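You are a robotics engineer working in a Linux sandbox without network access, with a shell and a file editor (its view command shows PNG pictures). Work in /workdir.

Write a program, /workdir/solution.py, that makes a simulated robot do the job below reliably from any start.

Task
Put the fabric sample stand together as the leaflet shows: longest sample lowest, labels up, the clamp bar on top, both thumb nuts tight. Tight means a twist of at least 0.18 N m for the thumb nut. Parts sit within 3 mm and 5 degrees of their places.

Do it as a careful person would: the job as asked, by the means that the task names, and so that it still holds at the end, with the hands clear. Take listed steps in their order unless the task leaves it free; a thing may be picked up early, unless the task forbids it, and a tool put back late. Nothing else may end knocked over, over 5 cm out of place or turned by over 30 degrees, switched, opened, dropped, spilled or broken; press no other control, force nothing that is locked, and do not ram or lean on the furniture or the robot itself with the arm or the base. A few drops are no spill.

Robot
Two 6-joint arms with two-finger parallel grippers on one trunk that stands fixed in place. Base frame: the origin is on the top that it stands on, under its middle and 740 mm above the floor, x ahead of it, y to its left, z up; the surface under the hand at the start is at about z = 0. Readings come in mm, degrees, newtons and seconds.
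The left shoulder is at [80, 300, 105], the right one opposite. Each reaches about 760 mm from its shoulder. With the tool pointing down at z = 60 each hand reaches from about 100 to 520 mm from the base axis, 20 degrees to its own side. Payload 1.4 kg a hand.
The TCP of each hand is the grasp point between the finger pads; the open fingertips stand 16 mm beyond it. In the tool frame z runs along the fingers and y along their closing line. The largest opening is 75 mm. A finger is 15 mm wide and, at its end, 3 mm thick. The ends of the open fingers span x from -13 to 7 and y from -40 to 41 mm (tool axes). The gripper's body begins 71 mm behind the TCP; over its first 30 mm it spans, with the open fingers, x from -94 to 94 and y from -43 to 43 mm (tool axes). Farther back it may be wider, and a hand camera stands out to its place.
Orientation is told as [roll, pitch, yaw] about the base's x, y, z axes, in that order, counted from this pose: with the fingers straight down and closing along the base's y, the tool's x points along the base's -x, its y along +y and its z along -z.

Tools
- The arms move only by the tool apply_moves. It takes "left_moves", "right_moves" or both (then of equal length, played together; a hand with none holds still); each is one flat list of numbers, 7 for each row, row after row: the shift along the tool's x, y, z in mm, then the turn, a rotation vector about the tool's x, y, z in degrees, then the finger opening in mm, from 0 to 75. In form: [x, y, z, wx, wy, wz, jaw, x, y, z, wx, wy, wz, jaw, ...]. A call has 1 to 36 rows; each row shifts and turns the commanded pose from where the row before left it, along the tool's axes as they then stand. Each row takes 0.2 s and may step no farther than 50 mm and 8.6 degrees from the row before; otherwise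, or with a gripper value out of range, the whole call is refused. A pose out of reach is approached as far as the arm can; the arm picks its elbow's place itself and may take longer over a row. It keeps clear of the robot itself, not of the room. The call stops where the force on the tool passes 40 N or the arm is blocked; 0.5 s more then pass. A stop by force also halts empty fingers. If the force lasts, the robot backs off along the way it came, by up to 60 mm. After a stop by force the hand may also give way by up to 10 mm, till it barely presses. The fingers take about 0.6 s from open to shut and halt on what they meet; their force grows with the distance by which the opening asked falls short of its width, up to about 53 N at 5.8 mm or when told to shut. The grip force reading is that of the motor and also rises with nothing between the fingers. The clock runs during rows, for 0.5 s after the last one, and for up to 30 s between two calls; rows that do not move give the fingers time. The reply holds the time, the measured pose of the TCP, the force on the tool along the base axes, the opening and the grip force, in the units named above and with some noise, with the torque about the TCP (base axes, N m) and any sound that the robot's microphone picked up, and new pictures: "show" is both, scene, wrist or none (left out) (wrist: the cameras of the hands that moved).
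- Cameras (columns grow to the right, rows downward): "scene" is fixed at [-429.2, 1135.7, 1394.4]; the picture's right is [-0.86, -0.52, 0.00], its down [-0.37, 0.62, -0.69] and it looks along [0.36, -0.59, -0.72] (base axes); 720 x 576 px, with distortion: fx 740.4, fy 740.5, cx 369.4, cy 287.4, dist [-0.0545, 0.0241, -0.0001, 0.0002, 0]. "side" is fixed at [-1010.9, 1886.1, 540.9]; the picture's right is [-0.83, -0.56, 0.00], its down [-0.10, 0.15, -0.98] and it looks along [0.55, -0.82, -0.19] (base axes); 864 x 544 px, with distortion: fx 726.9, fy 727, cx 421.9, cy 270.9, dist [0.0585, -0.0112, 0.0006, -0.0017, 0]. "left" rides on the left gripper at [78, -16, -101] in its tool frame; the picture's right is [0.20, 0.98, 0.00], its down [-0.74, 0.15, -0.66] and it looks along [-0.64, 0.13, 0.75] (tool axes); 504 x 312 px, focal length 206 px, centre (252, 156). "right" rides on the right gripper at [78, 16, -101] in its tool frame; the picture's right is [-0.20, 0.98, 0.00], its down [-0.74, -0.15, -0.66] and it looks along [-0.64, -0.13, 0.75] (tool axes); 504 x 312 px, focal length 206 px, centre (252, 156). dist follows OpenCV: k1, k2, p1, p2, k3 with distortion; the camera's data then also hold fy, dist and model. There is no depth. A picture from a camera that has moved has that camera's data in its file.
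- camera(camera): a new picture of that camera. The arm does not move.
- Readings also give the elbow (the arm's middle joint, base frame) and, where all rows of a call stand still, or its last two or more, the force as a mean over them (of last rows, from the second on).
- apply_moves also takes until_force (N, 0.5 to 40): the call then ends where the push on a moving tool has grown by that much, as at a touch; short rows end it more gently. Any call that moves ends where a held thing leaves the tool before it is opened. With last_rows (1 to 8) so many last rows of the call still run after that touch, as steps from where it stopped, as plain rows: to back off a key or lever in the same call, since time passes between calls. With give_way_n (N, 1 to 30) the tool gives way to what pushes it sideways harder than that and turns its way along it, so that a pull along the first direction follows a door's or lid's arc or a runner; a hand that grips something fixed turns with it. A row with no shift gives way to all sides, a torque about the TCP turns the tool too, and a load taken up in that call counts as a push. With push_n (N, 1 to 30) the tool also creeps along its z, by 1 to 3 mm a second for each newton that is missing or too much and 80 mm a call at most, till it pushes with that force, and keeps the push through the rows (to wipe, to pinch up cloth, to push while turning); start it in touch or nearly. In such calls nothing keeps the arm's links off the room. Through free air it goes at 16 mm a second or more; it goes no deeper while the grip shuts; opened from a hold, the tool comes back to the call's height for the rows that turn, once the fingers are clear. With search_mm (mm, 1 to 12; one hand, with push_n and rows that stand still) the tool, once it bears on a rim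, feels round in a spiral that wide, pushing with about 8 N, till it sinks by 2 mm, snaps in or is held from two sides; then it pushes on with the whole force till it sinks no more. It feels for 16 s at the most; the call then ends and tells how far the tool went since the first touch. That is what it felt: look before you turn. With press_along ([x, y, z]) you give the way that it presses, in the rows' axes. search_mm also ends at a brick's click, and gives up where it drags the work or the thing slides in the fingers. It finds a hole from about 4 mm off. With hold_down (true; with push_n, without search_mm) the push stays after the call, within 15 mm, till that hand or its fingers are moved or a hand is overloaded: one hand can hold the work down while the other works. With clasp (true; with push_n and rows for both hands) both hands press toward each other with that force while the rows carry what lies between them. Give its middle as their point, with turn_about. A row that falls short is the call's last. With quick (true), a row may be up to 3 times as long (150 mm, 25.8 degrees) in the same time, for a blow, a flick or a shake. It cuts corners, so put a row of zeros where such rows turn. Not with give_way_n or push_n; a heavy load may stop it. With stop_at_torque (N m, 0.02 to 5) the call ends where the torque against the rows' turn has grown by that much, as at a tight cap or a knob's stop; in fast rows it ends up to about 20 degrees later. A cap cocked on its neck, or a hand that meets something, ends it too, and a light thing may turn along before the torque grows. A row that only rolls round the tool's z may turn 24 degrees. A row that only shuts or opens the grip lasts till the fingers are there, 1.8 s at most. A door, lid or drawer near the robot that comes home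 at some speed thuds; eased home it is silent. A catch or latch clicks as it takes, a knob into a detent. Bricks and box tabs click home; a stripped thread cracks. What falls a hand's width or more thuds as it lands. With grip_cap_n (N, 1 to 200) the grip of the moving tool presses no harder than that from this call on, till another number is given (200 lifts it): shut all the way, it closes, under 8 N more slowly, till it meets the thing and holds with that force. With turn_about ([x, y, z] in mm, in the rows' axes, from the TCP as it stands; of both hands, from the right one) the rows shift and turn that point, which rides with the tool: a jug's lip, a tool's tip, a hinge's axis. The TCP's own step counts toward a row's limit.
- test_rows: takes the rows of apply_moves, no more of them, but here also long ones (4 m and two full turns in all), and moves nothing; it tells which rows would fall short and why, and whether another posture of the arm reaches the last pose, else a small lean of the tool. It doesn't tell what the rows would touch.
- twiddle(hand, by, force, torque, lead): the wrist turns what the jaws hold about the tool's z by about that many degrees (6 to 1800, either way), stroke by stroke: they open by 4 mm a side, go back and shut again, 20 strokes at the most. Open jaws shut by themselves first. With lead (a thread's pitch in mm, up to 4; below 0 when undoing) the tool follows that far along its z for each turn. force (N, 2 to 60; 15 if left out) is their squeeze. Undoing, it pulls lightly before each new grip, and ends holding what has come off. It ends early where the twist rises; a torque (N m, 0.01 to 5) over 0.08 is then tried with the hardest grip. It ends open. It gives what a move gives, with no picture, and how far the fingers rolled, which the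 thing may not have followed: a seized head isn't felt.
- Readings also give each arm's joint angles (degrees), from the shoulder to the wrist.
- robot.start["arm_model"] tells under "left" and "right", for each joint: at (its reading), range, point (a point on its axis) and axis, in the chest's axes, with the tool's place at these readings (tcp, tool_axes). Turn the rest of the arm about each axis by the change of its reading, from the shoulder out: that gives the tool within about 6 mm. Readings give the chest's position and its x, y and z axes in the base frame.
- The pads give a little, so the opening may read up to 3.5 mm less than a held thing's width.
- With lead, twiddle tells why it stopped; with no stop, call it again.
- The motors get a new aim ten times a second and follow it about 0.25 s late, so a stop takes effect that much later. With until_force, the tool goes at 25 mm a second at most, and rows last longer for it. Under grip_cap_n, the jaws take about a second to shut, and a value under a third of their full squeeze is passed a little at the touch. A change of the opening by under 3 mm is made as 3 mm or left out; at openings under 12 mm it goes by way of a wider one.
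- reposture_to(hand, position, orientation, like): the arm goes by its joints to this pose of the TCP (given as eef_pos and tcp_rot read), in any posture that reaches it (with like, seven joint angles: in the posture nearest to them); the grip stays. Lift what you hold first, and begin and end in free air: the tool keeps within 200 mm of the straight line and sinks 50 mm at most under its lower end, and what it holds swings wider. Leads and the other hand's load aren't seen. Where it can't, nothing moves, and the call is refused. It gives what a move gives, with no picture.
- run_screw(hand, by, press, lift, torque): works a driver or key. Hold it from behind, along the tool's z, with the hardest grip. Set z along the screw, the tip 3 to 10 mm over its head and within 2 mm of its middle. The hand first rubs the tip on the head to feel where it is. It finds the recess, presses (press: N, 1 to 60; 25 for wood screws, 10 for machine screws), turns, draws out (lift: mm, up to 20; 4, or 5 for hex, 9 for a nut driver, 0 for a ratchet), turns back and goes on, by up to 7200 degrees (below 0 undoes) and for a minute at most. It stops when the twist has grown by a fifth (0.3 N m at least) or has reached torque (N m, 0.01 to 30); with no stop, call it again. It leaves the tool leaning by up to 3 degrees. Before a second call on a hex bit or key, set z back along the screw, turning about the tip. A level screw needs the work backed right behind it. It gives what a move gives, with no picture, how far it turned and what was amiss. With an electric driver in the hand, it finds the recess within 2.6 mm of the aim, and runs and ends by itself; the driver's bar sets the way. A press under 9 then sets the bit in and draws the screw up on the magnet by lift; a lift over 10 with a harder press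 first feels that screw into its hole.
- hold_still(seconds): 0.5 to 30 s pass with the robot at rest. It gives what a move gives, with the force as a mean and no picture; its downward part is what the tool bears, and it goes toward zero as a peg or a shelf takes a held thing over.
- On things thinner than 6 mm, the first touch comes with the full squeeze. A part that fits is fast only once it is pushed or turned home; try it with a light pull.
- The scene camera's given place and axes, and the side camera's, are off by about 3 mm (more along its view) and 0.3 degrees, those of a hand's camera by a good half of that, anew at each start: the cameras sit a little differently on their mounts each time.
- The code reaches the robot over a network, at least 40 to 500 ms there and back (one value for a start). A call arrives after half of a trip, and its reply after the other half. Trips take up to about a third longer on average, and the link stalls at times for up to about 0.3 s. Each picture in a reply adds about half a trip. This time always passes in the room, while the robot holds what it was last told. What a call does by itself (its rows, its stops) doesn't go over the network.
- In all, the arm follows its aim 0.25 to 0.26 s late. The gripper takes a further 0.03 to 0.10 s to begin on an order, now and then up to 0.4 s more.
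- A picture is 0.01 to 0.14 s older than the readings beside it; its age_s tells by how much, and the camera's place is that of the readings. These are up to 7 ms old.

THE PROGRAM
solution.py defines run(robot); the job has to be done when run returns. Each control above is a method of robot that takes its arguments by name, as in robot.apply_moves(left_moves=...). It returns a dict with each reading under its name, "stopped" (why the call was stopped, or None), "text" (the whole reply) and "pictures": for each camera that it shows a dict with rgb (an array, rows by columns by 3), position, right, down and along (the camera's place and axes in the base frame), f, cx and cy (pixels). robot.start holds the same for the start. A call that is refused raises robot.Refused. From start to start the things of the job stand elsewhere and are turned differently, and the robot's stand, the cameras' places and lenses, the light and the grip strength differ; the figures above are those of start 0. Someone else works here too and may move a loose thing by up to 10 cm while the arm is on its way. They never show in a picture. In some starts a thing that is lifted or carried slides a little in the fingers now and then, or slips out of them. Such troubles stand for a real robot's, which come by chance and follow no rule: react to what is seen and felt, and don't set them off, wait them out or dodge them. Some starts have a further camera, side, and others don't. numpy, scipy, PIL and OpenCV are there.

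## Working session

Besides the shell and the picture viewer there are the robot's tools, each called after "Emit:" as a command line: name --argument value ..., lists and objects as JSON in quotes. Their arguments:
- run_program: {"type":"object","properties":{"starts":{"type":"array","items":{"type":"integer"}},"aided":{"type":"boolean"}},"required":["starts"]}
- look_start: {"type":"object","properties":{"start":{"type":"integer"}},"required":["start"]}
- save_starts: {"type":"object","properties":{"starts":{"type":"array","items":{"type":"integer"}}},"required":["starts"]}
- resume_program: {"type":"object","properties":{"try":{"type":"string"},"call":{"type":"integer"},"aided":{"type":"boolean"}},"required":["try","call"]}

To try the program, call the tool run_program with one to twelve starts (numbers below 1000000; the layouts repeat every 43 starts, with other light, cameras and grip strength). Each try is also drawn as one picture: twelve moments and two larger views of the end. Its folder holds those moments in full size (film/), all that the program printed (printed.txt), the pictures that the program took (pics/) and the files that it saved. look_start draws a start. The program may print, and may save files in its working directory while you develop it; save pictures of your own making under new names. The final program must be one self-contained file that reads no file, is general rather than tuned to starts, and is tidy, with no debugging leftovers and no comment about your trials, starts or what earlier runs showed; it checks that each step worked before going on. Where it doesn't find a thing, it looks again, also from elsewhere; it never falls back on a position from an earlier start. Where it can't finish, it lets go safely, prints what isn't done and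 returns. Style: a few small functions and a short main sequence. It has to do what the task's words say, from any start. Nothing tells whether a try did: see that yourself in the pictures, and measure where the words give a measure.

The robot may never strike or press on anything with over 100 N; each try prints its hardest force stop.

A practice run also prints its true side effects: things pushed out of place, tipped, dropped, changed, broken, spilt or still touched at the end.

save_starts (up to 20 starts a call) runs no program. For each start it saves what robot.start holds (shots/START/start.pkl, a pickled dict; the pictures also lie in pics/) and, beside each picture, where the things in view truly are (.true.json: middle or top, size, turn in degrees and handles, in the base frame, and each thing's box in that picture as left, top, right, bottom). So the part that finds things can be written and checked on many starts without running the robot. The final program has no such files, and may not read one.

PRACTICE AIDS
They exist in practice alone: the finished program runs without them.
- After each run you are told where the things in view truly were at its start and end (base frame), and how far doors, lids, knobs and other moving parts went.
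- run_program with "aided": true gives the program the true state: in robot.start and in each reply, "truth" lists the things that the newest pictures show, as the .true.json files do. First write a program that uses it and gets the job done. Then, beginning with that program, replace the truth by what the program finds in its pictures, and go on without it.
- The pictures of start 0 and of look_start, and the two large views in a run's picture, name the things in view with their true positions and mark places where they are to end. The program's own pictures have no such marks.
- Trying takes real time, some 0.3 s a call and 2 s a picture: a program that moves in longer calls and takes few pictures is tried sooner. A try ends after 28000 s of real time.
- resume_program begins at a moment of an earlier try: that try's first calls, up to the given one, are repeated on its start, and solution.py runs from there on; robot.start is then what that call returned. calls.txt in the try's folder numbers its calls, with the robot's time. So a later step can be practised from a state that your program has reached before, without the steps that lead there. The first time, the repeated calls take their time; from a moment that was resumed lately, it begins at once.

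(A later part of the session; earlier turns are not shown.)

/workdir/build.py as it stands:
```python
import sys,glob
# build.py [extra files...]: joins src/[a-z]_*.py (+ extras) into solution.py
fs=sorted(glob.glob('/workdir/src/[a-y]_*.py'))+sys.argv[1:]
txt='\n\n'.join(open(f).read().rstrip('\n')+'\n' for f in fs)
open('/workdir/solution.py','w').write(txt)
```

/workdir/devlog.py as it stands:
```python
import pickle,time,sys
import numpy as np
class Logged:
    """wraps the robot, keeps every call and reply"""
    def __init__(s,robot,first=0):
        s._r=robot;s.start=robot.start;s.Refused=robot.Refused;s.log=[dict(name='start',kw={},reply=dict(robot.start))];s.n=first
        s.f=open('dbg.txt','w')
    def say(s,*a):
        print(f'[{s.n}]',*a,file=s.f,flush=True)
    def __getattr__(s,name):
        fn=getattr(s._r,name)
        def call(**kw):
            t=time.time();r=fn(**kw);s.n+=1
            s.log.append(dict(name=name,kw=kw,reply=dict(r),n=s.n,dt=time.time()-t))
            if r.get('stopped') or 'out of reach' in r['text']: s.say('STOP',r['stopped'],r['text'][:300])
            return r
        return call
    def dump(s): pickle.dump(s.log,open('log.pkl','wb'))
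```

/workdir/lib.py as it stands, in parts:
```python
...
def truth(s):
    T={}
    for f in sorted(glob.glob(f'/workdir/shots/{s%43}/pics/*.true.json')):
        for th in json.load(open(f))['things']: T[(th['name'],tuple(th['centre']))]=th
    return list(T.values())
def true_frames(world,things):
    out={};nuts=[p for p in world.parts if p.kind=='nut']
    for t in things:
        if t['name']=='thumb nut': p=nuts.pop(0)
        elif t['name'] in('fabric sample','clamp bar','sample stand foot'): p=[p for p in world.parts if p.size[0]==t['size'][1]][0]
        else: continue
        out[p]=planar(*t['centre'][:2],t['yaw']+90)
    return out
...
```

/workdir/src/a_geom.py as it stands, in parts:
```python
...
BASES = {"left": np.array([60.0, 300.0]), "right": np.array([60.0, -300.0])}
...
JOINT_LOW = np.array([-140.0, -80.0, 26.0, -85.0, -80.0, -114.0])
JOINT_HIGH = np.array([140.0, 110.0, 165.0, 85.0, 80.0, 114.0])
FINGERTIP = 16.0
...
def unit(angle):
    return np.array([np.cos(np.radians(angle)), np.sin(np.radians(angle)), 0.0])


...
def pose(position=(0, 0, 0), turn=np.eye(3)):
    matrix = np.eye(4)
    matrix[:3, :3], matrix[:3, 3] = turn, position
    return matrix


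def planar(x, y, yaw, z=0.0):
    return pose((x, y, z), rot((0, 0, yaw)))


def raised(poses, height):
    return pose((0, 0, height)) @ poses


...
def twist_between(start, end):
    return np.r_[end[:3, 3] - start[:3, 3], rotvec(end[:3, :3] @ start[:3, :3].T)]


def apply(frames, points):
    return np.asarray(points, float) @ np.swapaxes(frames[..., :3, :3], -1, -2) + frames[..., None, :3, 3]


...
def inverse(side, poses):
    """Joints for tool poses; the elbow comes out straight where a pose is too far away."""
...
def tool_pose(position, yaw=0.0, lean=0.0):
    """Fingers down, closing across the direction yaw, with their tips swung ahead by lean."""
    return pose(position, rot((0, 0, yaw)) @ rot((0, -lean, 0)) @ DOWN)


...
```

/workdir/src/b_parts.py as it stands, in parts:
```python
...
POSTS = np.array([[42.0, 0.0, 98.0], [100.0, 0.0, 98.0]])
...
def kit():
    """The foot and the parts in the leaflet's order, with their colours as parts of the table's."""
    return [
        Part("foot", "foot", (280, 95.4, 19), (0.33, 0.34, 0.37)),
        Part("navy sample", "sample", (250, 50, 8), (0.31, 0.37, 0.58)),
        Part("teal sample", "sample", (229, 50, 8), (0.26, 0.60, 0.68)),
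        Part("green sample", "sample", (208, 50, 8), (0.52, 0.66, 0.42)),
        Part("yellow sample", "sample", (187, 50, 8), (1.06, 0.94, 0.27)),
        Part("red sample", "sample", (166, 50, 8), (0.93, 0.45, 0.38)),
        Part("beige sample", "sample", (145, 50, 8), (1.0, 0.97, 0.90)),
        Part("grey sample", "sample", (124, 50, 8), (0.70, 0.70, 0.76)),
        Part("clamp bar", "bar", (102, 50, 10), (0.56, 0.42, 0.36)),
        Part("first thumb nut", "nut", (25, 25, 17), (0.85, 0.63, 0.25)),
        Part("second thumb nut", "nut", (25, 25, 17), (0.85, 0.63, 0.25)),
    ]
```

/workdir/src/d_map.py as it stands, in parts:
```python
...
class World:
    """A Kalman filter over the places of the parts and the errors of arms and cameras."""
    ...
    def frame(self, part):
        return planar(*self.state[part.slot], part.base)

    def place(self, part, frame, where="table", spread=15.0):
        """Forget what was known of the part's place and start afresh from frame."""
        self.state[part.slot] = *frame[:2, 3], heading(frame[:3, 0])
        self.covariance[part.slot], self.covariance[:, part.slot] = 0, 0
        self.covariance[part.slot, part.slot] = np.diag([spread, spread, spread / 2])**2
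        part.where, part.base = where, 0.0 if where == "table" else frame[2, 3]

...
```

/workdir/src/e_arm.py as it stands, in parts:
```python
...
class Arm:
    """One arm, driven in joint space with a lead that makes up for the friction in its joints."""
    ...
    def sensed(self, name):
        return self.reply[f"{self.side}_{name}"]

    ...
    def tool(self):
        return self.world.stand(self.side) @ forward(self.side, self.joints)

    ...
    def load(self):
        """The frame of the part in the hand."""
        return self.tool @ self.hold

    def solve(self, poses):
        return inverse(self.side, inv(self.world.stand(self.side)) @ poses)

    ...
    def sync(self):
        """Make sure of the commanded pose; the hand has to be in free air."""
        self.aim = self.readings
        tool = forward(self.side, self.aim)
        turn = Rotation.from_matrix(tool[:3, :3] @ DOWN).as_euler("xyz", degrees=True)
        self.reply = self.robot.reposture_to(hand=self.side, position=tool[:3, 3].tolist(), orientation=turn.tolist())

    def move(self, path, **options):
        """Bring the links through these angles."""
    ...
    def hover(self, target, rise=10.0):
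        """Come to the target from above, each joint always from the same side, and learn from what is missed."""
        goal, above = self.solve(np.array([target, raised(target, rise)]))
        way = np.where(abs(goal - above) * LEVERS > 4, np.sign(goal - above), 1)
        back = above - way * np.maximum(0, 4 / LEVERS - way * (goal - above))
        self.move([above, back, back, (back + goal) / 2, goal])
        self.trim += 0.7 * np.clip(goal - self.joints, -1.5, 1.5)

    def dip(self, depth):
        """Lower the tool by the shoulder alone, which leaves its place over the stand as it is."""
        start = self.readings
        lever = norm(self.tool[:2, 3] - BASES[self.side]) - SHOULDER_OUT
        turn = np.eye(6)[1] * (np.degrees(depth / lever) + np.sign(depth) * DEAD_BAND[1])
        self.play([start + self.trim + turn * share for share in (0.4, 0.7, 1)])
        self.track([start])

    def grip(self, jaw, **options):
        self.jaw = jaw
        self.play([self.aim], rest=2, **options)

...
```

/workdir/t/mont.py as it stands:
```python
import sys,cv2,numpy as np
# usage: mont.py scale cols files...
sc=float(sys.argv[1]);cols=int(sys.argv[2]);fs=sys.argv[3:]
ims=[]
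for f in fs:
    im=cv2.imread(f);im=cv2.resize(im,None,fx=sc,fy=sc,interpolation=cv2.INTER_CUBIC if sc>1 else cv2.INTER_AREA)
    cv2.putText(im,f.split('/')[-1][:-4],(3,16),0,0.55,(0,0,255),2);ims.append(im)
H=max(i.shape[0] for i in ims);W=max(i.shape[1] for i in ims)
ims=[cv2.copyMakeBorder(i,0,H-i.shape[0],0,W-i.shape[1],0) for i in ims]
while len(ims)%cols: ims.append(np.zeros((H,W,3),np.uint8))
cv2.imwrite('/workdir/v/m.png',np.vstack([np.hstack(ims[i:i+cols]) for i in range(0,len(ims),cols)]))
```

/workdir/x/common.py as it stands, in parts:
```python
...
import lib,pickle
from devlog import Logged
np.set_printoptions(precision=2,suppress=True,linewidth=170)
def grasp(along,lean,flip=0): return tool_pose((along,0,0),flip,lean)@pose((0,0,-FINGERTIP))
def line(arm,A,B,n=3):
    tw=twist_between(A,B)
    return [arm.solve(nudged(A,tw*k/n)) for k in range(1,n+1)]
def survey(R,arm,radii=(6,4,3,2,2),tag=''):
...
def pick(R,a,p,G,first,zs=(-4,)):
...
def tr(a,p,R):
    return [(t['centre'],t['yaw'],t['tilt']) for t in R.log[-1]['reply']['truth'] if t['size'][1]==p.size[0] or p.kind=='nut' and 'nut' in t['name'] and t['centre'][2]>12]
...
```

View /workdir/start0/pics/000_scene.png

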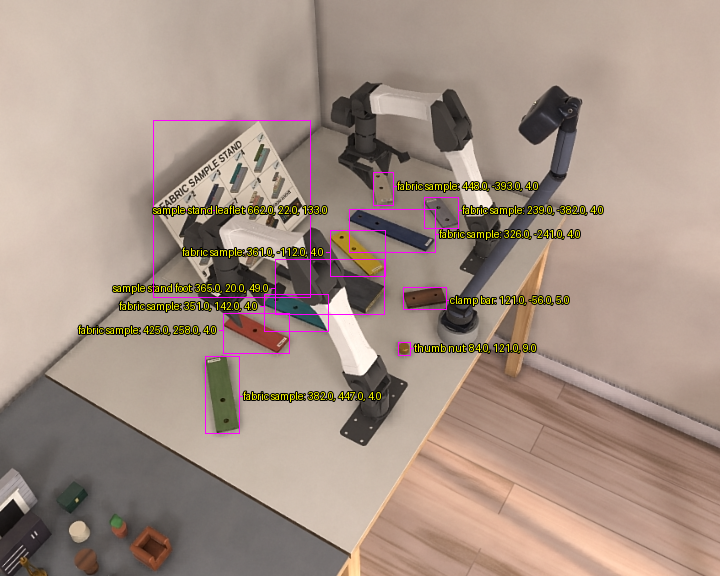

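```bash
cd /workdir && ls runs/013_start0 | head -80; ls runs/013_start0/film runs/013_start0/pics | head -60; cat shots/0/pics/*scene*.true.json | head -c 3000
```

```text
calls.txt
d004.png
d006.png
d010.png
d013.png
d061.png
d064.png
d066.png
d070.png
d073.png
d084.png
d087.png
d089.png
d093.png
d096.png
d117.png
d120.png
d122.png
d126.png
d129.png
dbg.txt
film
film.png
log.pkl
pics
printed.txt
solution.py
runs/013_start0/film:
00_0s.png
01_24s.png
02_46s.png
03_68s.png
04_90s.png
05_115s.png
06_137s.png
07_174s.png
08_218s.png
09_273s.png
10_339s.png
11_415s.png

runs/013_start0/pics:
000_left.json
000_left.png
000_right.json
000_right.png
000_scene.json
000_scene.png
000_side.json
000_side.png
004_right.json
004_right.png
007_right.json
007_right.png
012_right.json
012_right.png
015_right.json
015_right.png
078_right.json
078_right.png
082_left.json
082_left.png
084_left.json
084_left.png
089_left.json
089_left.png
092_left.json
092_left.png
106_left.json
106_left.png
109_left.json
109_left.png
111_left.json
111_left.png
116_left.json
116_left.png
120_left.json
120_left.png
144_left.json
144_left.png
147_right.json
147_right.png
150_right.json
150_right.png
154_right.json
154_right.png
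158_right.json
{"time_s": 0.0, "things": [{"name": "fabric sample", "centre": [326.0, -241.0, 4.0], "size": [50.0, 250.0, 8.0], "yaw": -90.0, "tilt": 0, "foot_top_z": [0.0, 8.0], "box": [349, 209, 435, 252]}, {"name": "fabric sample", "centre": [351.0, 142.0, 4.0], "size": [50.0, 229.0, 8.0], "yaw": -87.0, "tilt": 0, "foot_top_z": [0.0, 8.0], "box": [264, 294, 328, 331]}, {"name": "fabric sample", "centre": [382.0, 447.0, 4.0], "size": [50.0, 208.0, 8.0], "yaw": 46.0, "tilt": 0, "foot_top_z": [0.0, 8.0], "box": [205, 356, 239, 433]}, {"name": "fabric sample", "centre": [361.0, -112.0, 4.0], "size": [50.0, 187.0, 8.0], "yaw": -113.0, "tilt": 0, "foot_top_z": [0.0, 8.0], "box": [330, 230, 385, 276]}, {"name": "fabric sample", "centre": [425.0, 258.0, 4.0], "size": [50.0, 166.0, 8.0], "yaw": -91.0, "tilt": 0, "foot_top_z": [0.0, 8.0], "box": [223, 313, 289, 353]}, {"name": "fabric sample", "centre": [448.0, -393.0, 4.0], "size": [50.0, 145.0, 8.0], "yaw": -140.0, "tilt": 0, "foot_top_z": [0.0, 8.0], "box": [373, 172, 393, 205]}, {"name": "fabric sample", "centre": [239.0, -382.0, 4.0], "size": [50.0, 124.0, 8.0], "yaw": 53.0, "tilt": 0, "foot_top_z": [0.0, 8.0], "box": [424, 197, 458, 228]}, {"name": "clamp bar", "centre": [121.0, -56.0, 5.0], "size": [50.0, 102.0, 10.0], "yaw": 132.0, "tilt": 0, "foot_top_z": [0.0, 10.0], "box": [403, 287, 446, 309]}, {"name": "thumb nut", "centre": [84.0, 121.0, 9.0], "size": [27.0, 27.0, 17.0], "yaw": -24.0, "tilt": 0, "foot_top_z": [0.0, 17.0], "box": [398, 342, 410, 355]}, {"name": "thumb nut", "centre": [500.0, -70.0, 9.0], "size": [27.0, 27.0, 17.0], "yaw": -24.0, "tilt": 0, "foot_top_z": [0.0, 17.0]}, {"name": "sample stand foot", "centre": [365.0, 20.0, 49.0], "size": [96.0, 280.0, 98.0], "yaw": -90.0, "tilt": 0, "foot_top_z": [0.0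, 98.0], "box": [275, 259, 384, 314]}, {"name": "sample stand leaflet", "centre": [662.0, 22.0, 133.0], "size": [420.0, 193.0, 265.0], "yaw": -90.0, "tilt": 0, "foot_top_z": [0.0, 265.0], "box": [153, 120, 310, 297]}]}
```

```bash
cd /workdir && cat > t/q1.py <<'E'
import sys;sys.path.insert(0,'/workdir')
from lib import *
L=pickle.load(open('runs/013_start0/log.pkl','rb'))
for e in L[8:22]:
    t=e['reply'].get('truth')
    print(e.get('n'),e['name'],[(x['centre'],x['yaw'],x['tilt']) for x in (t or []) if x['size'][1]==250])
print(L[12]['reply']['text'])
print(L[12]['reply'].keys())
# reach for nut strokes
def ok(side,T):
    q=inverse(side,T);return ((q>JOINT_LOW)&(q<JOINT_HIGH)).all(-1)
for d in (300,350,400,430,460,480,505,520):
    s=''
    for lean in (0,5,10,15,20,25,30,35):
        yaws=np.arange(-180,181,5)
        T=np.array([tool_pose((60+d,-300,92),y,lean)@pose((0,0,-16)) for y in yaws])
        g=yaws[ok('right',T)]
        s+=f' {lean}:'+(f'[{g.min()},{g.max()}]' if len(g) else '-')
    print(d,s)
E
python3 t/q1.py
```

```text
8 apply_moves [([326.0, -241.0, 4.0], -90.0, 0)]
9 apply_moves [([327.0, -242.0, 4.0], -91.0, 0)]
10 camera [([327.0, -242.0, 4.0], -91.0, 0)]
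11 apply_moves [([328.0, -241.0, 113.0], -90.0, 0)]
12 apply_moves [([356.0, -84.0, 109.0], -89.0, 1)]
13 camera [([357.0, -84.0, 110.0], -90.0, 1)]
14 apply_moves [([359.0, 22.0, 115.0], -89.0, 1)]
15 apply_moves [([362.0, 20.0, 102.0], -90.0, 1)]
16 apply_moves [([363.0, 20.0, 101.0], -90.0, 1)]
17 apply_moves [([362.0, 17.0, 102.0], -90.0, 1)]
18 apply_moves [([360.0, 21.0, 102.0], -90.0, 0)]
19 apply_moves [([360.0, 22.0, 102.0], -90.0, 1)]
20 apply_moves [([361.0, 20.0, 103.0], -90.0, 1)]
21 apply_moves [([360.0, 21.0, 102.0], -89.0, 1)]
clock: 16.5
left_eef_pos: [398.0, 294.2, 127.5]
left_tcp_rot: [-0.6, 0.1, 0.1]
left_ft_force: [-0.7, 0.8, -1.1]
left_moment: [0.0, 0.0, -0.02]
left_width: 75.0
left_finger_force: 0.1
left_joint angles: [0.6, 25.0, 0.0, 73.5, 81.7, 89.4, 0.7]
left_elbow: [192.0, 299.0, 343.9]
right_eef_pos: [398.2, -83.4, 123.0]
right_tcp_rot: [-0.9, -21.3, 1.7]
right_ft_force: [-1.7, -0.9, -1.3]
right_moment: [0.0, -0.05, 0.05]
right_width: 49.0
right_finger_force: 53.1
right_joint angles: [34.4, 20.4, 0.0, 80.6, 61.2, 102.1, 31.0]
right_elbow: [151.9, -237.1, 352.0]
right joints allow a turn about the tool's z of: [80.0, -150.0]
chest position: [0.0, 0.0, 105.1]
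chest axes: [[1.0, 0.0, 0.0], [0.0, 1.0, 0.0], [0.0, 0.0, 1.0]]
dict_keys(['stopped', 'text', 'clock', 'left_eef_pos', 'left_tcp_rot', 'left_ft_force', 'left_moment', 'left_width', 'left_finger_force', 'left_joint angles', 'left_elbow', 'right_eef_pos', 'right_tcp_rot', 'right_ft_force', 'right_moment', 'right_width', 'right_finger_force', 'right_joint angles', 'right_elbow', "right joints allow a turn about the tool's z of", 'chest position', 'chest axes', 'truth', 'pictures'])
300  0:[-120,120] 5:[-115,115] 10:[-115,115] 15:[-110,110] 20:[-105,105] 25:[-105,105] 30:[-100,100] 35:[-95,95]
350  0:[-120,120] 5:[-115,115] 10:[-115,115] 15:[-110,110] 20:[-105,105] 25:[-100,100] 30:[-95,95] 35:[-90,90]
400  0:[-115,115] 5:[-115,115] 10:[-115,115] 15:[-100,100] 20:[-95,95] 25:[-90,90] 30:[-90,90] 35:[-85,85]
430  0:[-115,115] 5:[-115,115] 10:[-90,90] 15:[-85,85] 20:[-85,85] 25:[-85,85] 30:[-85,85] 35:[-80,80]
460  0:- 5:- 10:[-40,40] 15:[-65,65] 20:[-75,75] 25:[-75,75] 30:[-75,75] 35:[-75,75]
480  0:- 5:- 10:- 15:[-45,45] 20:[-60,60] 25:[-70,70] 30:[-70,70] 35:[-75,75]
505  0:- 5:- 10:- 15:- 20:[-40,40] 25:[-55,55] 30:[-65,65] 35:[-65,65]
520  0:- 5:- 10:- 15:- 20:- 25:[-45,45] 30:[-55,55] 35:[-60,60]
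```

```bash
cd /workdir && head -20 runs/013_start0/calls.txt | cut -c1-160; python3 - <<'E'
import pickle
L=pickle.load(open('/workdir/runs/013_start0/log.pkl','rb'))
print([(e.get('n'),e['name'][:6]) for e in L[:20]])
E
```

```text
1 0.9 s reposture_to
2 1.7 s reposture_to
3 3.2 s apply_moves
4 3.3 s camera
5 5.6 s apply_moves
6 5.8 s camera
7 8.3 s apply_moves
8 10.1 s apply_moves
9 12.1 s apply_moves
10 12.2 s camera
11 14.7 s apply_moves
12 16.5 s apply_moves
13 16.7 s camera
14 18.5 s apply_moves
15 20.4 s apply_moves
16 21.8 s apply_moves
17 23.6 s apply_moves
18 25.5 s apply_moves
19 27.0 s apply_moves
20 28.8 s apply_moves
[(None, 'start'), (1, 'repost'), (2, 'repost'), (3, 'apply_'), (4, 'camera'), (5, 'apply_'), (6, 'camera'), (7, 'apply_'), (8, 'apply_'), (9, 'apply_'), (10, 'camera'), (11, 'apply_'), (12, 'apply_'), (13, 'camera'), (14, 'apply_'), (15, 'apply_'), (16, 'apply_'), (17, 'apply_'), (18, 'apply_'), (19, 'apply_')]
```

```bash
cd /workdir && mkdir -p ck && cat >> devlog.py <<'E'
import os,copy
def save(R,w,arms,**extra):
    d=dict(n=R.n,state=w.state,cov=w.covariance,last=w.last_joints,mounts=w.mounts,
      wd={k:v for k,v in vars(w).items() if k not in('parts','foot','slots')},
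      parts=[{k:v for k,v in vars(p).items()} for p in w.parts],
      arms={s:{**{k:v for k,v in vars(a).items() if k not in('robot','world','part','reply','other')},'part':None if a.part is None else w.parts.index(a.part)} for s,a in arms.items()},extra=extra)
    f=f'/workdir/ck/{os.path.basename(os.getcwd())}_{R.n}.pkl';pickle.dump(d,open(f,'wb'));R.say('saved',f)
def load(R,f,World,Arm):
    d=pickle.load(open('/workdir/ck/'+f+'.pkl','rb'))
    st=pickle.load(open('/workdir/shots/0/start.pkl','rb'))
    w=World(st);vars(w).update(d['wd'])
    for p,v in zip(w.parts,d['parts']): vars(p).update({k:x for k,x in v.items() if k not in('size','colour')})
    arms={}
    for s,v in d['arms'].items():
        a=Arm(R,w,s);vars(a).update(v);a.part=None if v['part'] is None else w.parts[v['part']];arms[s]=a
    R.n=d['n']
    return w,arms,d['extra']
E
sed -i 's/from devlog import Logged/from devlog import Logged,save,load/' x/common.py
sed -i 's/(280, 95.4, 19)/(280, 95.4, 20)/' src/b_parts.py
cat > x/e5.py <<'E'
def main(R):
    w=World(R.start)
    for p,F in lib.true_frames(w,lib.truth(0)).items(): w.place(p,F,spread=1.0)
    arms={s:Arm(R,w,s) for s in BASES}
    for a in arms.values(): a.sync()
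    a=arms['right'];p=min(w.parts[-2:],key=lambda p:w.frame(p)[1,3]);F=w.frame(p);F=planar(*F[:2,3],25);w.place(p,F,spread=1);G=raised(grasp(2,24),6)
    pick(R,a,p,G,True,(0,))
    survey(R,a);R.say('est',a.load[:3,3],tr(a,p,R))
    post=apply(w.frame(w.foot),POSTS)[0];goal=planar(*post[:2],42)
    a.move([a.solve(pose((0,-60,115))@goal@inv(a.hold))]);survey(R,a);R.say('est',a.load[:3,3],tr(a,p,R))
    save(R,w,arms)
E
python3 build.py x/common.py x/e5.py
```

```text
(no output)
```

Emit:
run_program --starts '[0]' --aided true

```text
start 0: the program ran to its end; ended at 18 s after 15 calls; force stops 0; side effects: samples nut is still touched; picture: runs/014_start0/film.png
truly, at the start (base frame, mm): fabric sample middle [326.0, -241.0, 4.0], turned -90.0 degrees; fabric sample middle [351.0, 142.0, 4.0], turned -87.0 degrees; fabric sample middle [382.0, 447.0, 4.0], turned 46.0 degrees; fabric sample middle [361.0, -112.0, 4.0], turned -113.0 degrees; fabric sample middle [425.0, 258.0, 4.0], turned -91.0 degrees; fabric sample middle [448.0, -393.0, 4.0], turned -140.0 degrees; fabric sample middle [239.0, -382.0, 4.0], turned 53.0 degrees; clamp bar middle [121.0, -56.0, 5.0], turned 132.0 degrees; thumb nut middle [84.0, 121.0, 9.0], turned -24.0 degrees; thumb nut middle [500.0, -70.0, 9.0], turned -24.0 degrees; sample stand foot middle [365.0, 20.0, 49.0], turned -90.0 degrees; sample stand leaflet middle [662.0, 22.0, 133.0], turned -90.0 degrees
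truly, at the end (base frame, mm): fabric sample middle [326.0, -241.0, 4.0], turned -90.0 degrees; fabric sample middle [351.0, 142.0, 4.0], turned -87.0 degrees; fabric sample middle [382.0, 447.0, 4.0], turned 46.0 degrees; fabric sample middle [361.0, -112.0, 4.0], turned -113.0 degrees; fabric sample middle [425.0, 258.0, 4.0], turned -91.0 degrees; fabric sample middle [448.0, -393.0, 4.0], turned -140.0 degrees; fabric sample middle [239.0, -382.0, 4.0], turned 53.0 degrees; clamp bar middle [121.0, -56.0, 5.0], turned 132.0 degrees; thumb nut middle [84.0, 121.0, 9.0], turned -24.0 degrees; thumb nut middle [406.0, -39.0, 121.0], turned -6.0 degrees; sample stand foot middle [365.0, 20.0, 49.0], turned -90.0 degrees; sample stand leaflet middle [662.0, 22.0, 133.0], turned -90.0 degrees
```

```bash
cd /workdir && cut -c1-220 runs/014_start0/dbg.txt; ls runs/014_start0/*.png; python3 t/mont.py 0.75 2 runs/014_start0/d0*.png
```

```text
[4] tool change [-4.54 -1.11  3.03 -0.36  0.14 -0.09] [('foot', 36.0, 0.94), ('teal', 26.0, 1.0), ('red ', 30.0, 0.97), ('seco', 30.0, 1.0)]
[6] tool change [ 0.72 -2.2  -1.84 -0.08  0.05 -0.16] [('foot', 32.0, 0.66), ('teal', 7.0, 1.0), ('yell', 7.0, 1.0), ('seco', 30.0, 1.0)]
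[7] hover [-0.91 -1.26  0.76 -0.02  0.04 -0.08]
[8] hover [-0.6   0.03  0.97  0.07 -0.14  0.23]
[9] down 0 [ 0.73  0.53  5.71  0.07 -0.35  0.49] [-0.7, -1.1, 3.1]
[10] grip 25.6 53.1 [ 1.04  0.8   2.9   0.11 -0.44  0.49]
[11] hold change [-0.11  0.79 -0.23 -0.17  0.41 -0.07] (21, np.float64(0.9523809523809523))
[11] tool change [ 0.76 -1.2   0.15  0.05 -0.16 -0.08] [('foot', 42.0, 0.6), ('yell', 11.0, 1.0)]
[13] hold change [-2.97 -1.2  -2.29 -1.17  2.34 -0.02] (21, np.float64(0.9523809523809523))
[13] tool change [ 1.37 -1.21  0.32  0.01 -0.15 -0.15] [('foot', 33.0, 0.76), ('teal', 23.0, 1.0), ('red ', 26.0, 1.0)]
[13] est [496.97 -70.88 110.81] [([497.0, -71.0, 118.0], -24.0, 1)]
[15] hold change [ 4.04  3.5   2.67  0.93 -0.98 -0.01] (20, np.float64(0.95))
[15] tool change [-0.81 -1.08  0.55 -0.06 -0.05  0.04] [('foot', 60.0, 0.98), ('teal', 93.0, 1.0), ('yell', 7.0, 1.0), ('red ', 111.0, 0.91)]
[15] est [406.68 -39.26 112.43] [([406.0, -39.0, 121.0], -6.0, 2)]
[15] saved /workdir/ck/014_start0_15.pkl
runs/014_start0/d004.png
runs/014_start0/d006.png
runs/014_start0/d011.png
runs/014_start0/d013.png
runs/014_start0/d015.png
runs/014_start0/film.png
```

View /workdir/v/m.png

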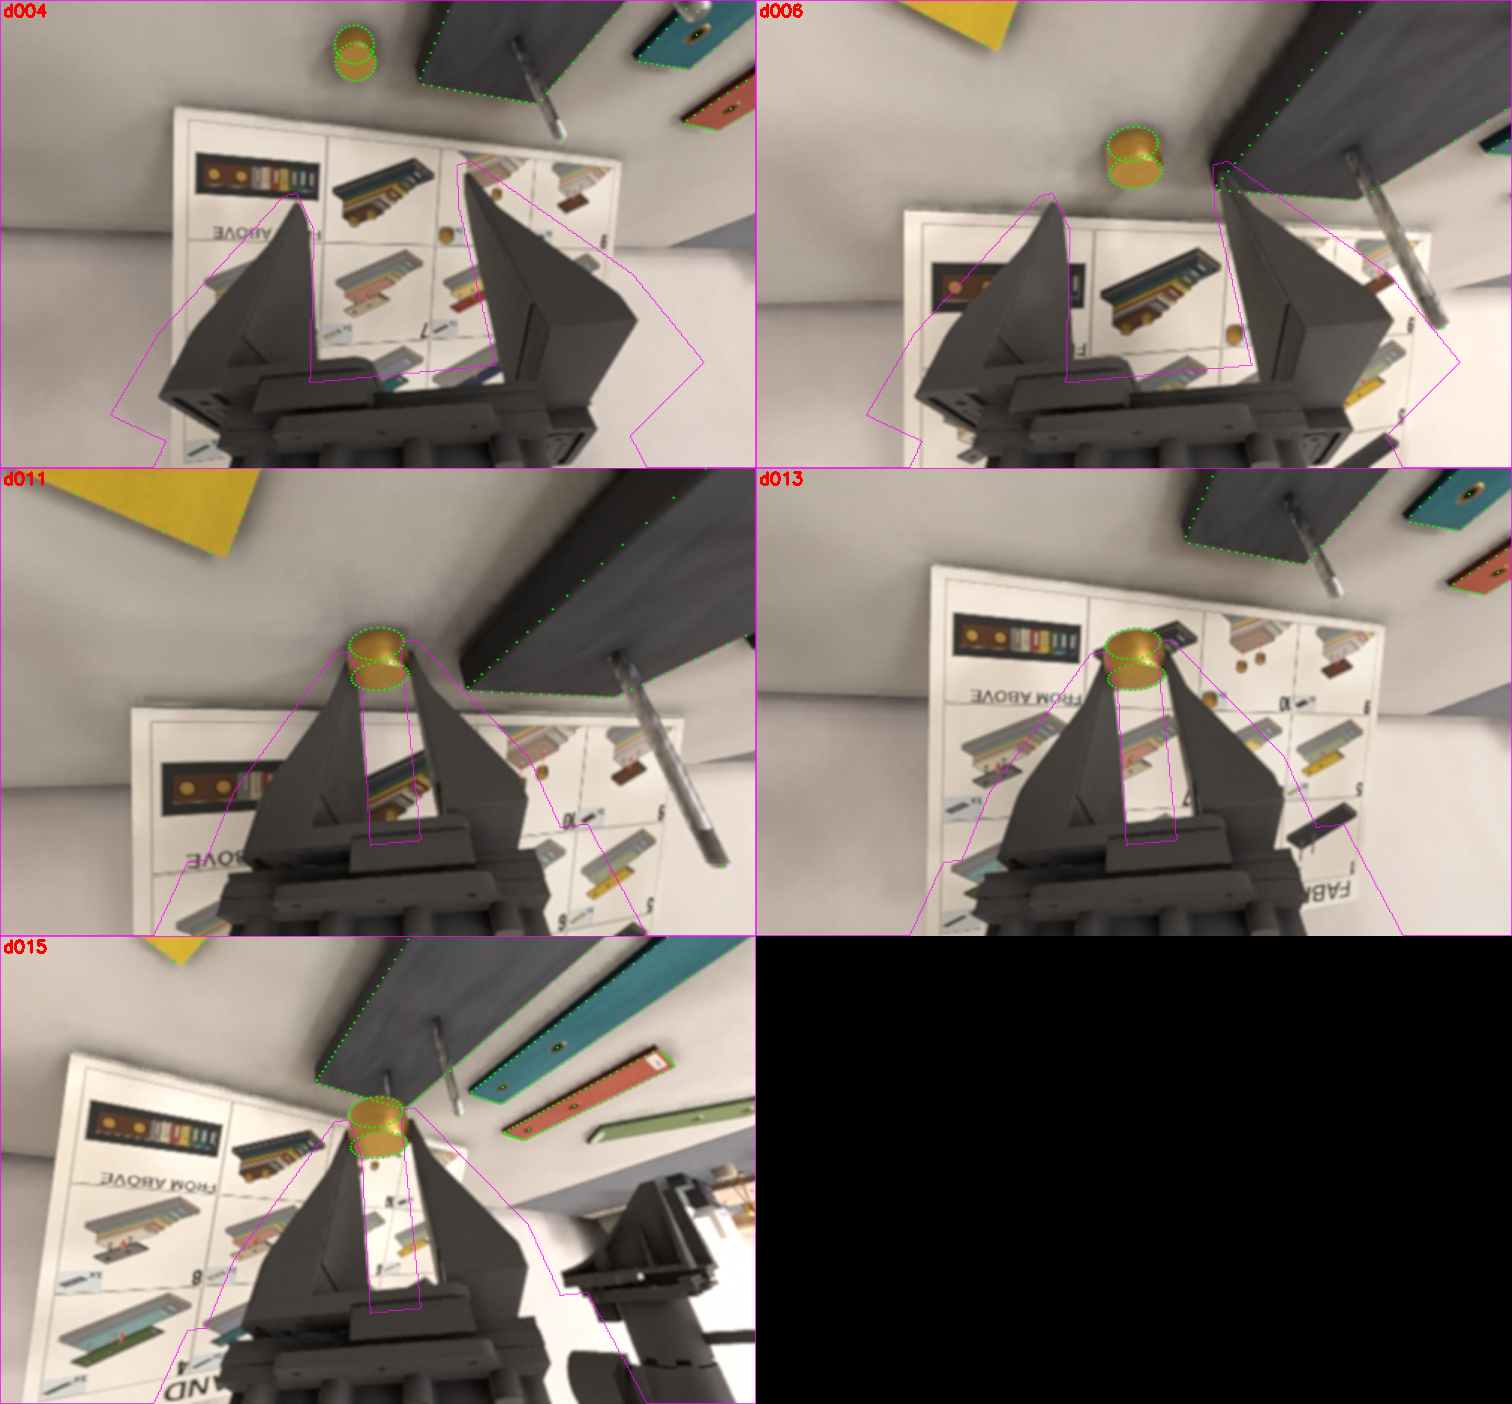

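```bash
cd /workdir && python3 - <<'E'
import cv2,numpy as np
a=cv2.imread('runs/014_start0/d011.png');b=cv2.imread('runs/014_start0/d015.png')
g=lambda x:np.uint8((x/255.)**0.55*255)
A=cv2.resize(g(a[0:340,420:1008]),None,fx=2,fy=2,interpolation=cv2.INTER_CUBIC)
B=cv2.resize(g(b[0:340,300:888]),None,fx=2,fy=2,interpolation=cv2.INTER_CUBIC)
cv2.imwrite('v/m.png',np.vstack([A,B]))
E
```

```text
(no output)
```

View /workdir/v/m.png

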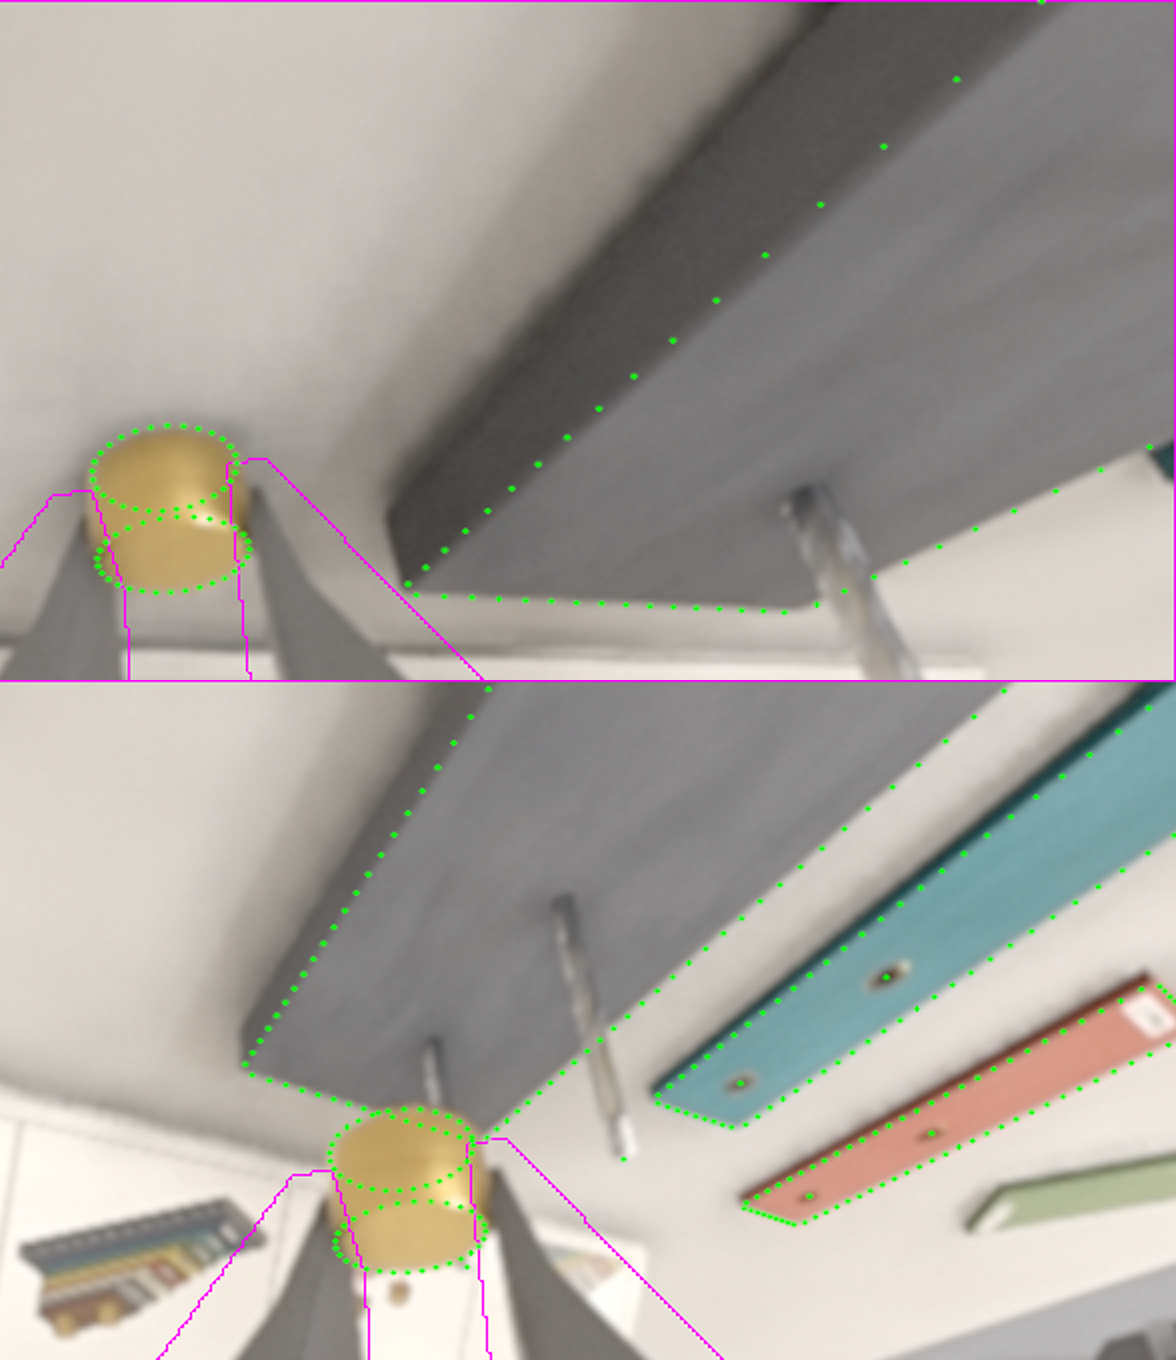

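```bash
cd /workdir && sed -i 's/(25, 25, 17)/(26.6, 26.6, 17)/g' src/b_parts.py && cat > x/e6.py <<'E'
def main(R):
    w,arms,_=load(R,'014_start0_15',World,Arm)
    a=arms['right'];p=a.part
    a.hold=inv(a.tool)@planar(406,-39,42,112.5)
    survey(R,a);R.say('est',a.load[:3,3],tr(a,p,R))
    post=apply(w.frame(w.foot),POSTS)[0];goal=planar(*post[:2],42)
    a.move([a.solve(raised(goal,116)@inv(a.hold))])
    for i in range(3):
        a.hover(raised(goal,104)@inv(a.hold));R.say('hover',a.load[:3,3]-post,tr(a,p,R))
    for i in range(3):
        a.dip(9);R.say('dip',a.load[:3,3]-post,tr(a,p,R),a.sensed('ft_force'),R.log[-1]['reply']['text'].count('sound'))
    survey(R,a)
    save(R,w,arms)
    T=a.tool
    for k in range(4):
        for ang in (-15,-30,-45):
            a.line(pose(post)@planar(0,0,ang)@pose(-post)@T);R.say('turn',ang,a.load[:3,3]-post,tr(a,p,R),a.sensed('ft_force'),a.sensed('moment'))
        break
    a.grip(40);R.say('open',tr(a,p,R));survey(R,a)
E
python3 build.py x/common.py x/e6.py
```

```text
(no output)
```

Emit:
resume_program --try "014_start0" --call 15 --aided true

```text
start 0: the program ran to its end; ended at 36 s after 14 calls; force stops 0; side effects: none; picture: runs/015_start0/film.png
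truly, at the start (base frame, mm): fabric sample middle [326.0, -241.0, 4.0], turned -90.0 degrees; fabric sample middle [351.0, 142.0, 4.0], turned -87.0 degrees; fabric sample middle [382.0, 447.0, 4.0], turned 46.0 degrees; fabric sample middle [361.0, -112.0, 4.0], turned -113.0 degrees; fabric sample middle [425.0, 258.0, 4.0], turned -91.0 degrees; fabric sample middle [448.0, -393.0, 4.0], turned -140.0 degrees; fabric sample middle [239.0, -382.0, 4.0], turned 53.0 degrees; clamp bar middle [121.0, -56.0, 5.0], turned 132.0 degrees; thumb nut middle [84.0, 121.0, 9.0], turned -24.0 degrees; thumb nut middle [500.0, -70.0, 9.0], turned -24.0 degrees; sample stand foot middle [365.0, 20.0, 49.0], turned -90.0 degrees; sample stand leaflet middle [662.0, 22.0, 133.0], turned -90.0 degrees
truly, at the end (base frame, mm): fabric sample middle [326.0, -241.0, 4.0], turned -90.0 degrees; fabric sample middle [351.0, 142.0, 4.0], turned -87.0 degrees; fabric sample middle [382.0, 447.0, 4.0], turned 46.0 degrees; fabric sample middle [361.0, -112.0, 4.0], turned -113.0 degrees; fabric sample middle [425.0, 258.0, 4.0], turned -91.0 degrees; fabric sample middle [448.0, -393.0, 4.0], turned -140.0 degrees; fabric sample middle [239.0, -382.0, 4.0], turned 53.0 degrees; clamp bar middle [121.0, -56.0, 5.0], turned 132.0 degrees; thumb nut middle [84.0, 121.0, 9.0], turned -24.0 degrees; thumb nut middle [387.0, 36.0, 29.0], turned 153.0 degrees; sample stand foot middle [365.0, 20.0, 49.0], turned -90.0 degrees; sample stand leaflet middle [662.0, 22.0, 133.0], turned -90.0 degrees
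```

```bash
cd /workdir && cut -c1-220 runs/015_start0/dbg.txt
```

```text
[16] hold change [ 1.97  1.15 -0.26 -0.52  0.3  -0.01] (20, np.float64(0.9))
[16] tool change [-0.1  -0.13  0.45 -0.   -0.05  0.04] [('foot', 58.0, 0.97), ('teal', 93.0, 0.99), ('yell', 6.0, 1.0), ('red ', 111.0, 0.91)]
[16] est [407.88 -37.95 112.69] [([407.0, -38.0, 121.0], -6.0, 2)]
[18] hover [-0.02 -1.48  0.38] [([405.0, 16.0, 106.0], -6.0, 2)]
[19] hover [-0.23 -0.47  7.76] [([404.0, 17.0, 114.0], -6.0, 3)]
[20] hover [-0.64  0.15  6.95] [([404.0, 18.0, 113.0], -6.0, 3)]
[21] dip [-1.45  0.54  0.17] [([403.0, 19.0, 106.0], -6.0, 2)] [-1.9, -1.8, 0.2] 0
[22] dip [-1.65  0.93 -0.19] [([403.0, 19.0, 106.0], -6.0, 2)] [-2.5, -2.3, 3.1] 0
[23] dip [-1.54  0.91 -0.21] [([403.0, 19.0, 106.0], -6.0, 2)] [-1.7, -1.4, 2.7] 0
[24] hold change [-0.42  0.14 -0.82  0.09  0.27 -0.  ] (20, np.float64(0.9))
[24] tool change [ 0.18 -0.36  0.12 -0.04 -0.04 -0.04] [('foot', 55.0, 0.82), ('teal', 84.0, 0.99), ('red ', 111.0, 0.91)]
[24] saved /workdir/ck/015_start0_24.pkl
[25] turn -15 [-1.81  1.28 -0.23] [([402.0, 20.0, 106.0], -20.0, 2)] [-1.6, -1.4, -1.1] [0.0, -0.03, 0.05]
[26] turn -30 [-1.65  1.93 -0.12] [([401.0, 22.0, 106.0], -35.0, 2)] [-2.9, -2.3, -1.6] [0.05, 0.01, -0.02]
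[27] turn -45 [-1.32  2.3  -0.01] [([401.0, 24.0, 106.0], -50.0, 2)] [-0.9, -3.1, -2.1] [0.02, 0.0, 0.02]
[28] open [([387.0, 36.0, 29.0], 153.0, 180)]
[29] hold change [ 0.27 -0.01  0.27 -0.05  0.03 -0.  ] (30, np.float64(0.43333333333333335))
[29] tool change [ 0.04  2.02 -1.14  0.32  0.13 -0.03] [('foot', 50.0, 1.0), ('navy', 37.0, 0.97), ('teal', 35.0, 0.97), ('yell', 65.0, 0.94), ('red ', 35.0, 1.0)]
```

```bash
cd /workdir && cat > x/e6.py <<'E'
def main(R):
    w,arms,_=load(R,'014_start0_15',World,Arm)
    a=arms['right'];p=a.part
    a.hold=inv(a.tool)@planar(406,-39,42,112.5)
    post=np.array([406.6,19.7,98]);goal=planar(*post[:2],42)
    a.move([a.solve(raised(goal,120)@inv(a.hold))])
    for k in range(5):
        a.hover(raised(goal,107)@inv(a.hold));t=tr(a,p,R);R.say('hover',a.load[:3,3]-post,t)
        a.hold=inv(a.tool)@pose(.5*(a.load[:3,3]+np.array(t[0][0])-[0,0,8.5]),a.load[:3,:3])
        if k>1 and norm(np.array(t[0][0][:2])-post[:2])<.8: break
    for i in range(3):
        a.dip(10);R.say('dip',a.load[:3,3]-post,tr(a,p,R),a.sensed('ft_force'),R.log[-1]['reply']['text'].count('sound'))
    survey(R,a)
    save(R,w,arms)
    T=raised(a.tool,-4)
    for k in range(4):
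        for ang in (-15,-30,-45):
            a.line(pose(post)@planar(0,0,ang)@pose(-post)@T);R.say('turn',ang,a.load[:3,3]-post,tr(a,p,R),a.sensed('ft_force'),a.sensed('moment'))
        break
    a.grip(40);R.say('open',tr(a,p,R));survey(R,a)
E
python3 build.py x/common.py x/e6.py
```

```text
(no output)
```

Emit:
resume_program --try "014_start0" --call 15 --aided true

```text
start 0: the program ran to its end; ended at 38 s after 14 calls; force stops 0; side effects: none; picture: runs/016_start0/film.png
truly, at the start (base frame, mm): fabric sample middle [326.0, -241.0, 4.0], turned -90.0 degrees; fabric sample middle [351.0, 142.0, 4.0], turned -87.0 degrees; fabric sample middle [382.0, 447.0, 4.0], turned 46.0 degrees; fabric sample middle [361.0, -112.0, 4.0], turned -113.0 degrees; fabric sample middle [425.0, 258.0, 4.0], turned -91.0 degrees; fabric sample middle [448.0, -393.0, 4.0], turned -140.0 degrees; fabric sample middle [239.0, -382.0, 4.0], turned 53.0 degrees; clamp bar middle [121.0, -56.0, 5.0], turned 132.0 degrees; thumb nut middle [84.0, 121.0, 9.0], turned -24.0 degrees; thumb nut middle [500.0, -70.0, 9.0], turned -24.0 degrees; sample stand foot middle [365.0, 20.0, 49.0], turned -90.0 degrees; sample stand leaflet middle [662.0, 22.0, 133.0], turned -90.0 degrees
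truly, at the end (base frame, mm): fabric sample middle [326.0, -241.0, 4.0], turned -90.0 degrees; fabric sample middle [351.0, 142.0, 4.0], turned -87.0 degrees; fabric sample middle [382.0, 447.0, 4.0], turned 46.0 degrees; fabric sample middle [361.0, -112.0, 4.0], turned -113.0 degrees; fabric sample middle [425.0, 258.0, 4.0], turned -91.0 degrees; fabric sample middle [448.0, -393.0, 4.0], turned -140.0 degrees; fabric sample middle [239.0, -382.0, 4.0], turned 53.0 degrees; clamp bar middle [121.0, -56.0, 5.0], turned 132.0 degrees; thumb nut middle [84.0, 121.0, 9.0], turned -24.0 degrees; thumb nut middle [407.0, 20.0, 100.0], turned -49.0 degrees; sample stand foot middle [365.0, 20.0, 49.0], turned -90.0 degrees; sample stand leaflet middle [662.0, 22.0, 133.0], turned -90.0 degrees
```

```bash
cd /workdir && cut -c1-220 $(ls -d runs/* | tail -1)/dbg.txt
```

```text
[17] hover [-0.16 -0.98  2.96] [([407.0, 18.0, 109.0], -7.0, 1)]
[18] hover [-0.16 -0.22 11.99] [([406.0, 19.0, 119.0], -6.0, 2)]
[19] hover [-1.42 -0.33  7.23] [([405.0, 19.0, 113.0], -6.0, 2)]
[20] hover [-1.18  0.35 12.98] [([406.0, 20.0, 119.0], -7.0, 2)]
[21] dip [-0.6   0.46  4.12] [([406.0, 20.0, 111.0], -6.0, 1)] [0.1, 0.8, 0.5] 0
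[22] dip [-0.53  0.45 -1.09] [([406.0, 20.0, 106.0], -6.0, 0)] [0.0, -0.7, 0.6] 0
[23] dip [-0.2   0.4  -6.88] [([407.0, 20.0, 100.0], -6.0, 0)] [-2.2, -1.4, 2.6] 0
[24] hold change [ 1.2   2.28 -0.48 -0.46  0.6  -0.01] (20, np.float64(1.0))
[24] tool change [ 1.   -1.49  0.16 -0.24 -0.16 -0.18] [('foot', 53.0, 0.79), ('teal', 87.0, 0.99), ('red ', 111.0, 0.9)]
[24] saved /workdir/ck/016_start0_24.pkl
[25] turn -15 [ 3.59  0.09 -7.02] [([407.0, 20.0, 100.0], -19.0, 0)] [-2.6, -1.4, -0.2] [-0.03, 0.0, 0.01]
[26] turn -30 [ 4.46 -1.26 -6.74] [([407.0, 20.0, 100.0], -34.0, 0)] [-0.6, -0.9, -0.1] [-0.15, -0.07, 0.04]
[27] turn -45 [ 4.87 -2.64 -6.62] [([407.0, 20.0, 100.0], -49.0, 0)] [-1.2, -0.9, 0.2] [-0.18, 0.01, 0.04]
[28] open [([407.0, 20.0, 100.0], -49.0, 0)]
[29] hold change [ 2.85 -0.9   1.62 -0.08 -1.89 -0.05] (30, np.float64(0.9))
[29] tool change [ 0.35  3.07 -0.75  0.45  0.07  0.06] [('foot', 48.0, 1.0), ('navy', 35.0, 0.97), ('teal', 38.0, 0.97), ('yell', 66.0, 0.97), ('red ', 32.0, 1.0)]
```

```bash
cd /workdir && cat > x/e7.py <<'E'
def main(R):
    w,arms,_=load(R,'016_start0_24',World,Arm)
    a=arms['right'];p=a.part
    c=a.tool@np.r_[0,0,FINGERTIP,1];c=c[:3]-2*unit(42)
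    R.say('centre',c,a.load[:3,3])
    z=c[2]
    def at(ang,z): return planar(*c[:2],42+ang,z)@grasp(2,24)
    def path(a0,a1,z): return a.solve(np.array([at(g,z) for g in np.linspace(a0,a1,int(abs(a1-a0)/7.6)+2)[1:]]))
    def rep(tag): R.say(tag,twist_between(at(0,z),a.tool)[:3],[(t['centre'],t['yaw'],t['tilt']) for t in a.reply['truth'] if t['name'].endswith('foot') or 'nut' in t['name'] and t['centre'][2]>12],a.sensed('width'),a.sensed('ft_force'),a.sensed('moment'),[l for l in a.reply['text'].split('\n') if 'sound' in l or 'heard' in l])
    a.move(path(0,-45,z-3));rep('turn')
    for k in range(34):
        a.grip(42);a.move(path(-45,45,z));rep('back')
        a.grip(0);a.move(path(45,-45,z-3));rep('turn')
        z-=.2
    a.grip(42);survey(R,a);save(R,w,arms,c=c,z=z)
E
python3 build.py x/common.py x/e7.py
```

```text
(no output)
```

Emit:
resume_program --try "016_start0" --call 24 --aided true

```text
start 0: the program crashed; ended at 279 s after 101 calls; force stops 0; side effects: samples nut is still touched; picture: runs/017_start0/film.png
truly, at the start (base frame, mm): fabric sample middle [326.0, -241.0, 4.0], turned -90.0 degrees; fabric sample middle [351.0, 142.0, 4.0], turned -87.0 degrees; fabric sample middle [382.0, 447.0, 4.0], turned 46.0 degrees; fabric sample middle [361.0, -112.0, 4.0], turned -113.0 degrees; fabric sample middle [425.0, 258.0, 4.0], turned -91.0 degrees; fabric sample middle [448.0, -393.0, 4.0], turned -140.0 degrees; fabric sample middle [239.0, -382.0, 4.0], turned 53.0 degrees; clamp bar middle [121.0, -56.0, 5.0], turned 132.0 degrees; thumb nut middle [84.0, 121.0, 9.0], turned -24.0 degrees; thumb nut middle [500.0, -70.0, 9.0], turned -24.0 degrees; sample stand foot middle [365.0, 20.0, 49.0], turned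 -90.0 degrees; sample stand leaflet middle [662.0, 22.0, 133.0], turned -90.0 degrees
truly, at the end (base frame, mm): fabric sample middle [326.0, -241.0, 4.0], turned -90.0 degrees; fabric sample middle [351.0, 142.0, 4.0], turned -87.0 degrees; fabric sample middle [382.0, 447.0, 4.0], turned 46.0 degrees; fabric sample middle [361.0, -112.0, 4.0], turned -113.0 degrees; fabric sample middle [425.0, 258.0, 4.0], turned -91.0 degrees; fabric sample middle [448.0, -393.0, 4.0], turned -140.0 degrees; fabric sample middle [239.0, -382.0, 4.0], turned 53.0 degrees; clamp bar middle [121.0, -56.0, 5.0], turned 132.0 degrees; thumb nut middle [84.0, 121.0, 9.0], turned -24.0 degrees; thumb nut middle [408.0, 20.0, 94.0], turned -6.0 degrees; sample stand foot middle [366.0, 20.0, 49.0], turned -90.0 degrees; sample stand leaflet middle [662.0, 22.0, 133.0], turned -90.0 degrees
Traceback (most recent call last):
  File "solution.py", line 649, in run
    try: main(R)
         ~~~~^^^
  File "solution.py", line 694, in main
    a.grip(0);a.move(path(45,-45,z-3));rep('turn')
              ~~~~~~^^^^^^^^^^^^^^^^^^
  File "solution.py", line 578, in move
    self.play(aims, **options)
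    ~~~~~~~~~^^^^^^^^^^^^^^^^^
  File "solution.py", line 562, in play
    raise Trouble(f"the {self.side} arm was stopped")
<run_path>.Trouble: the right arm was stopped
```

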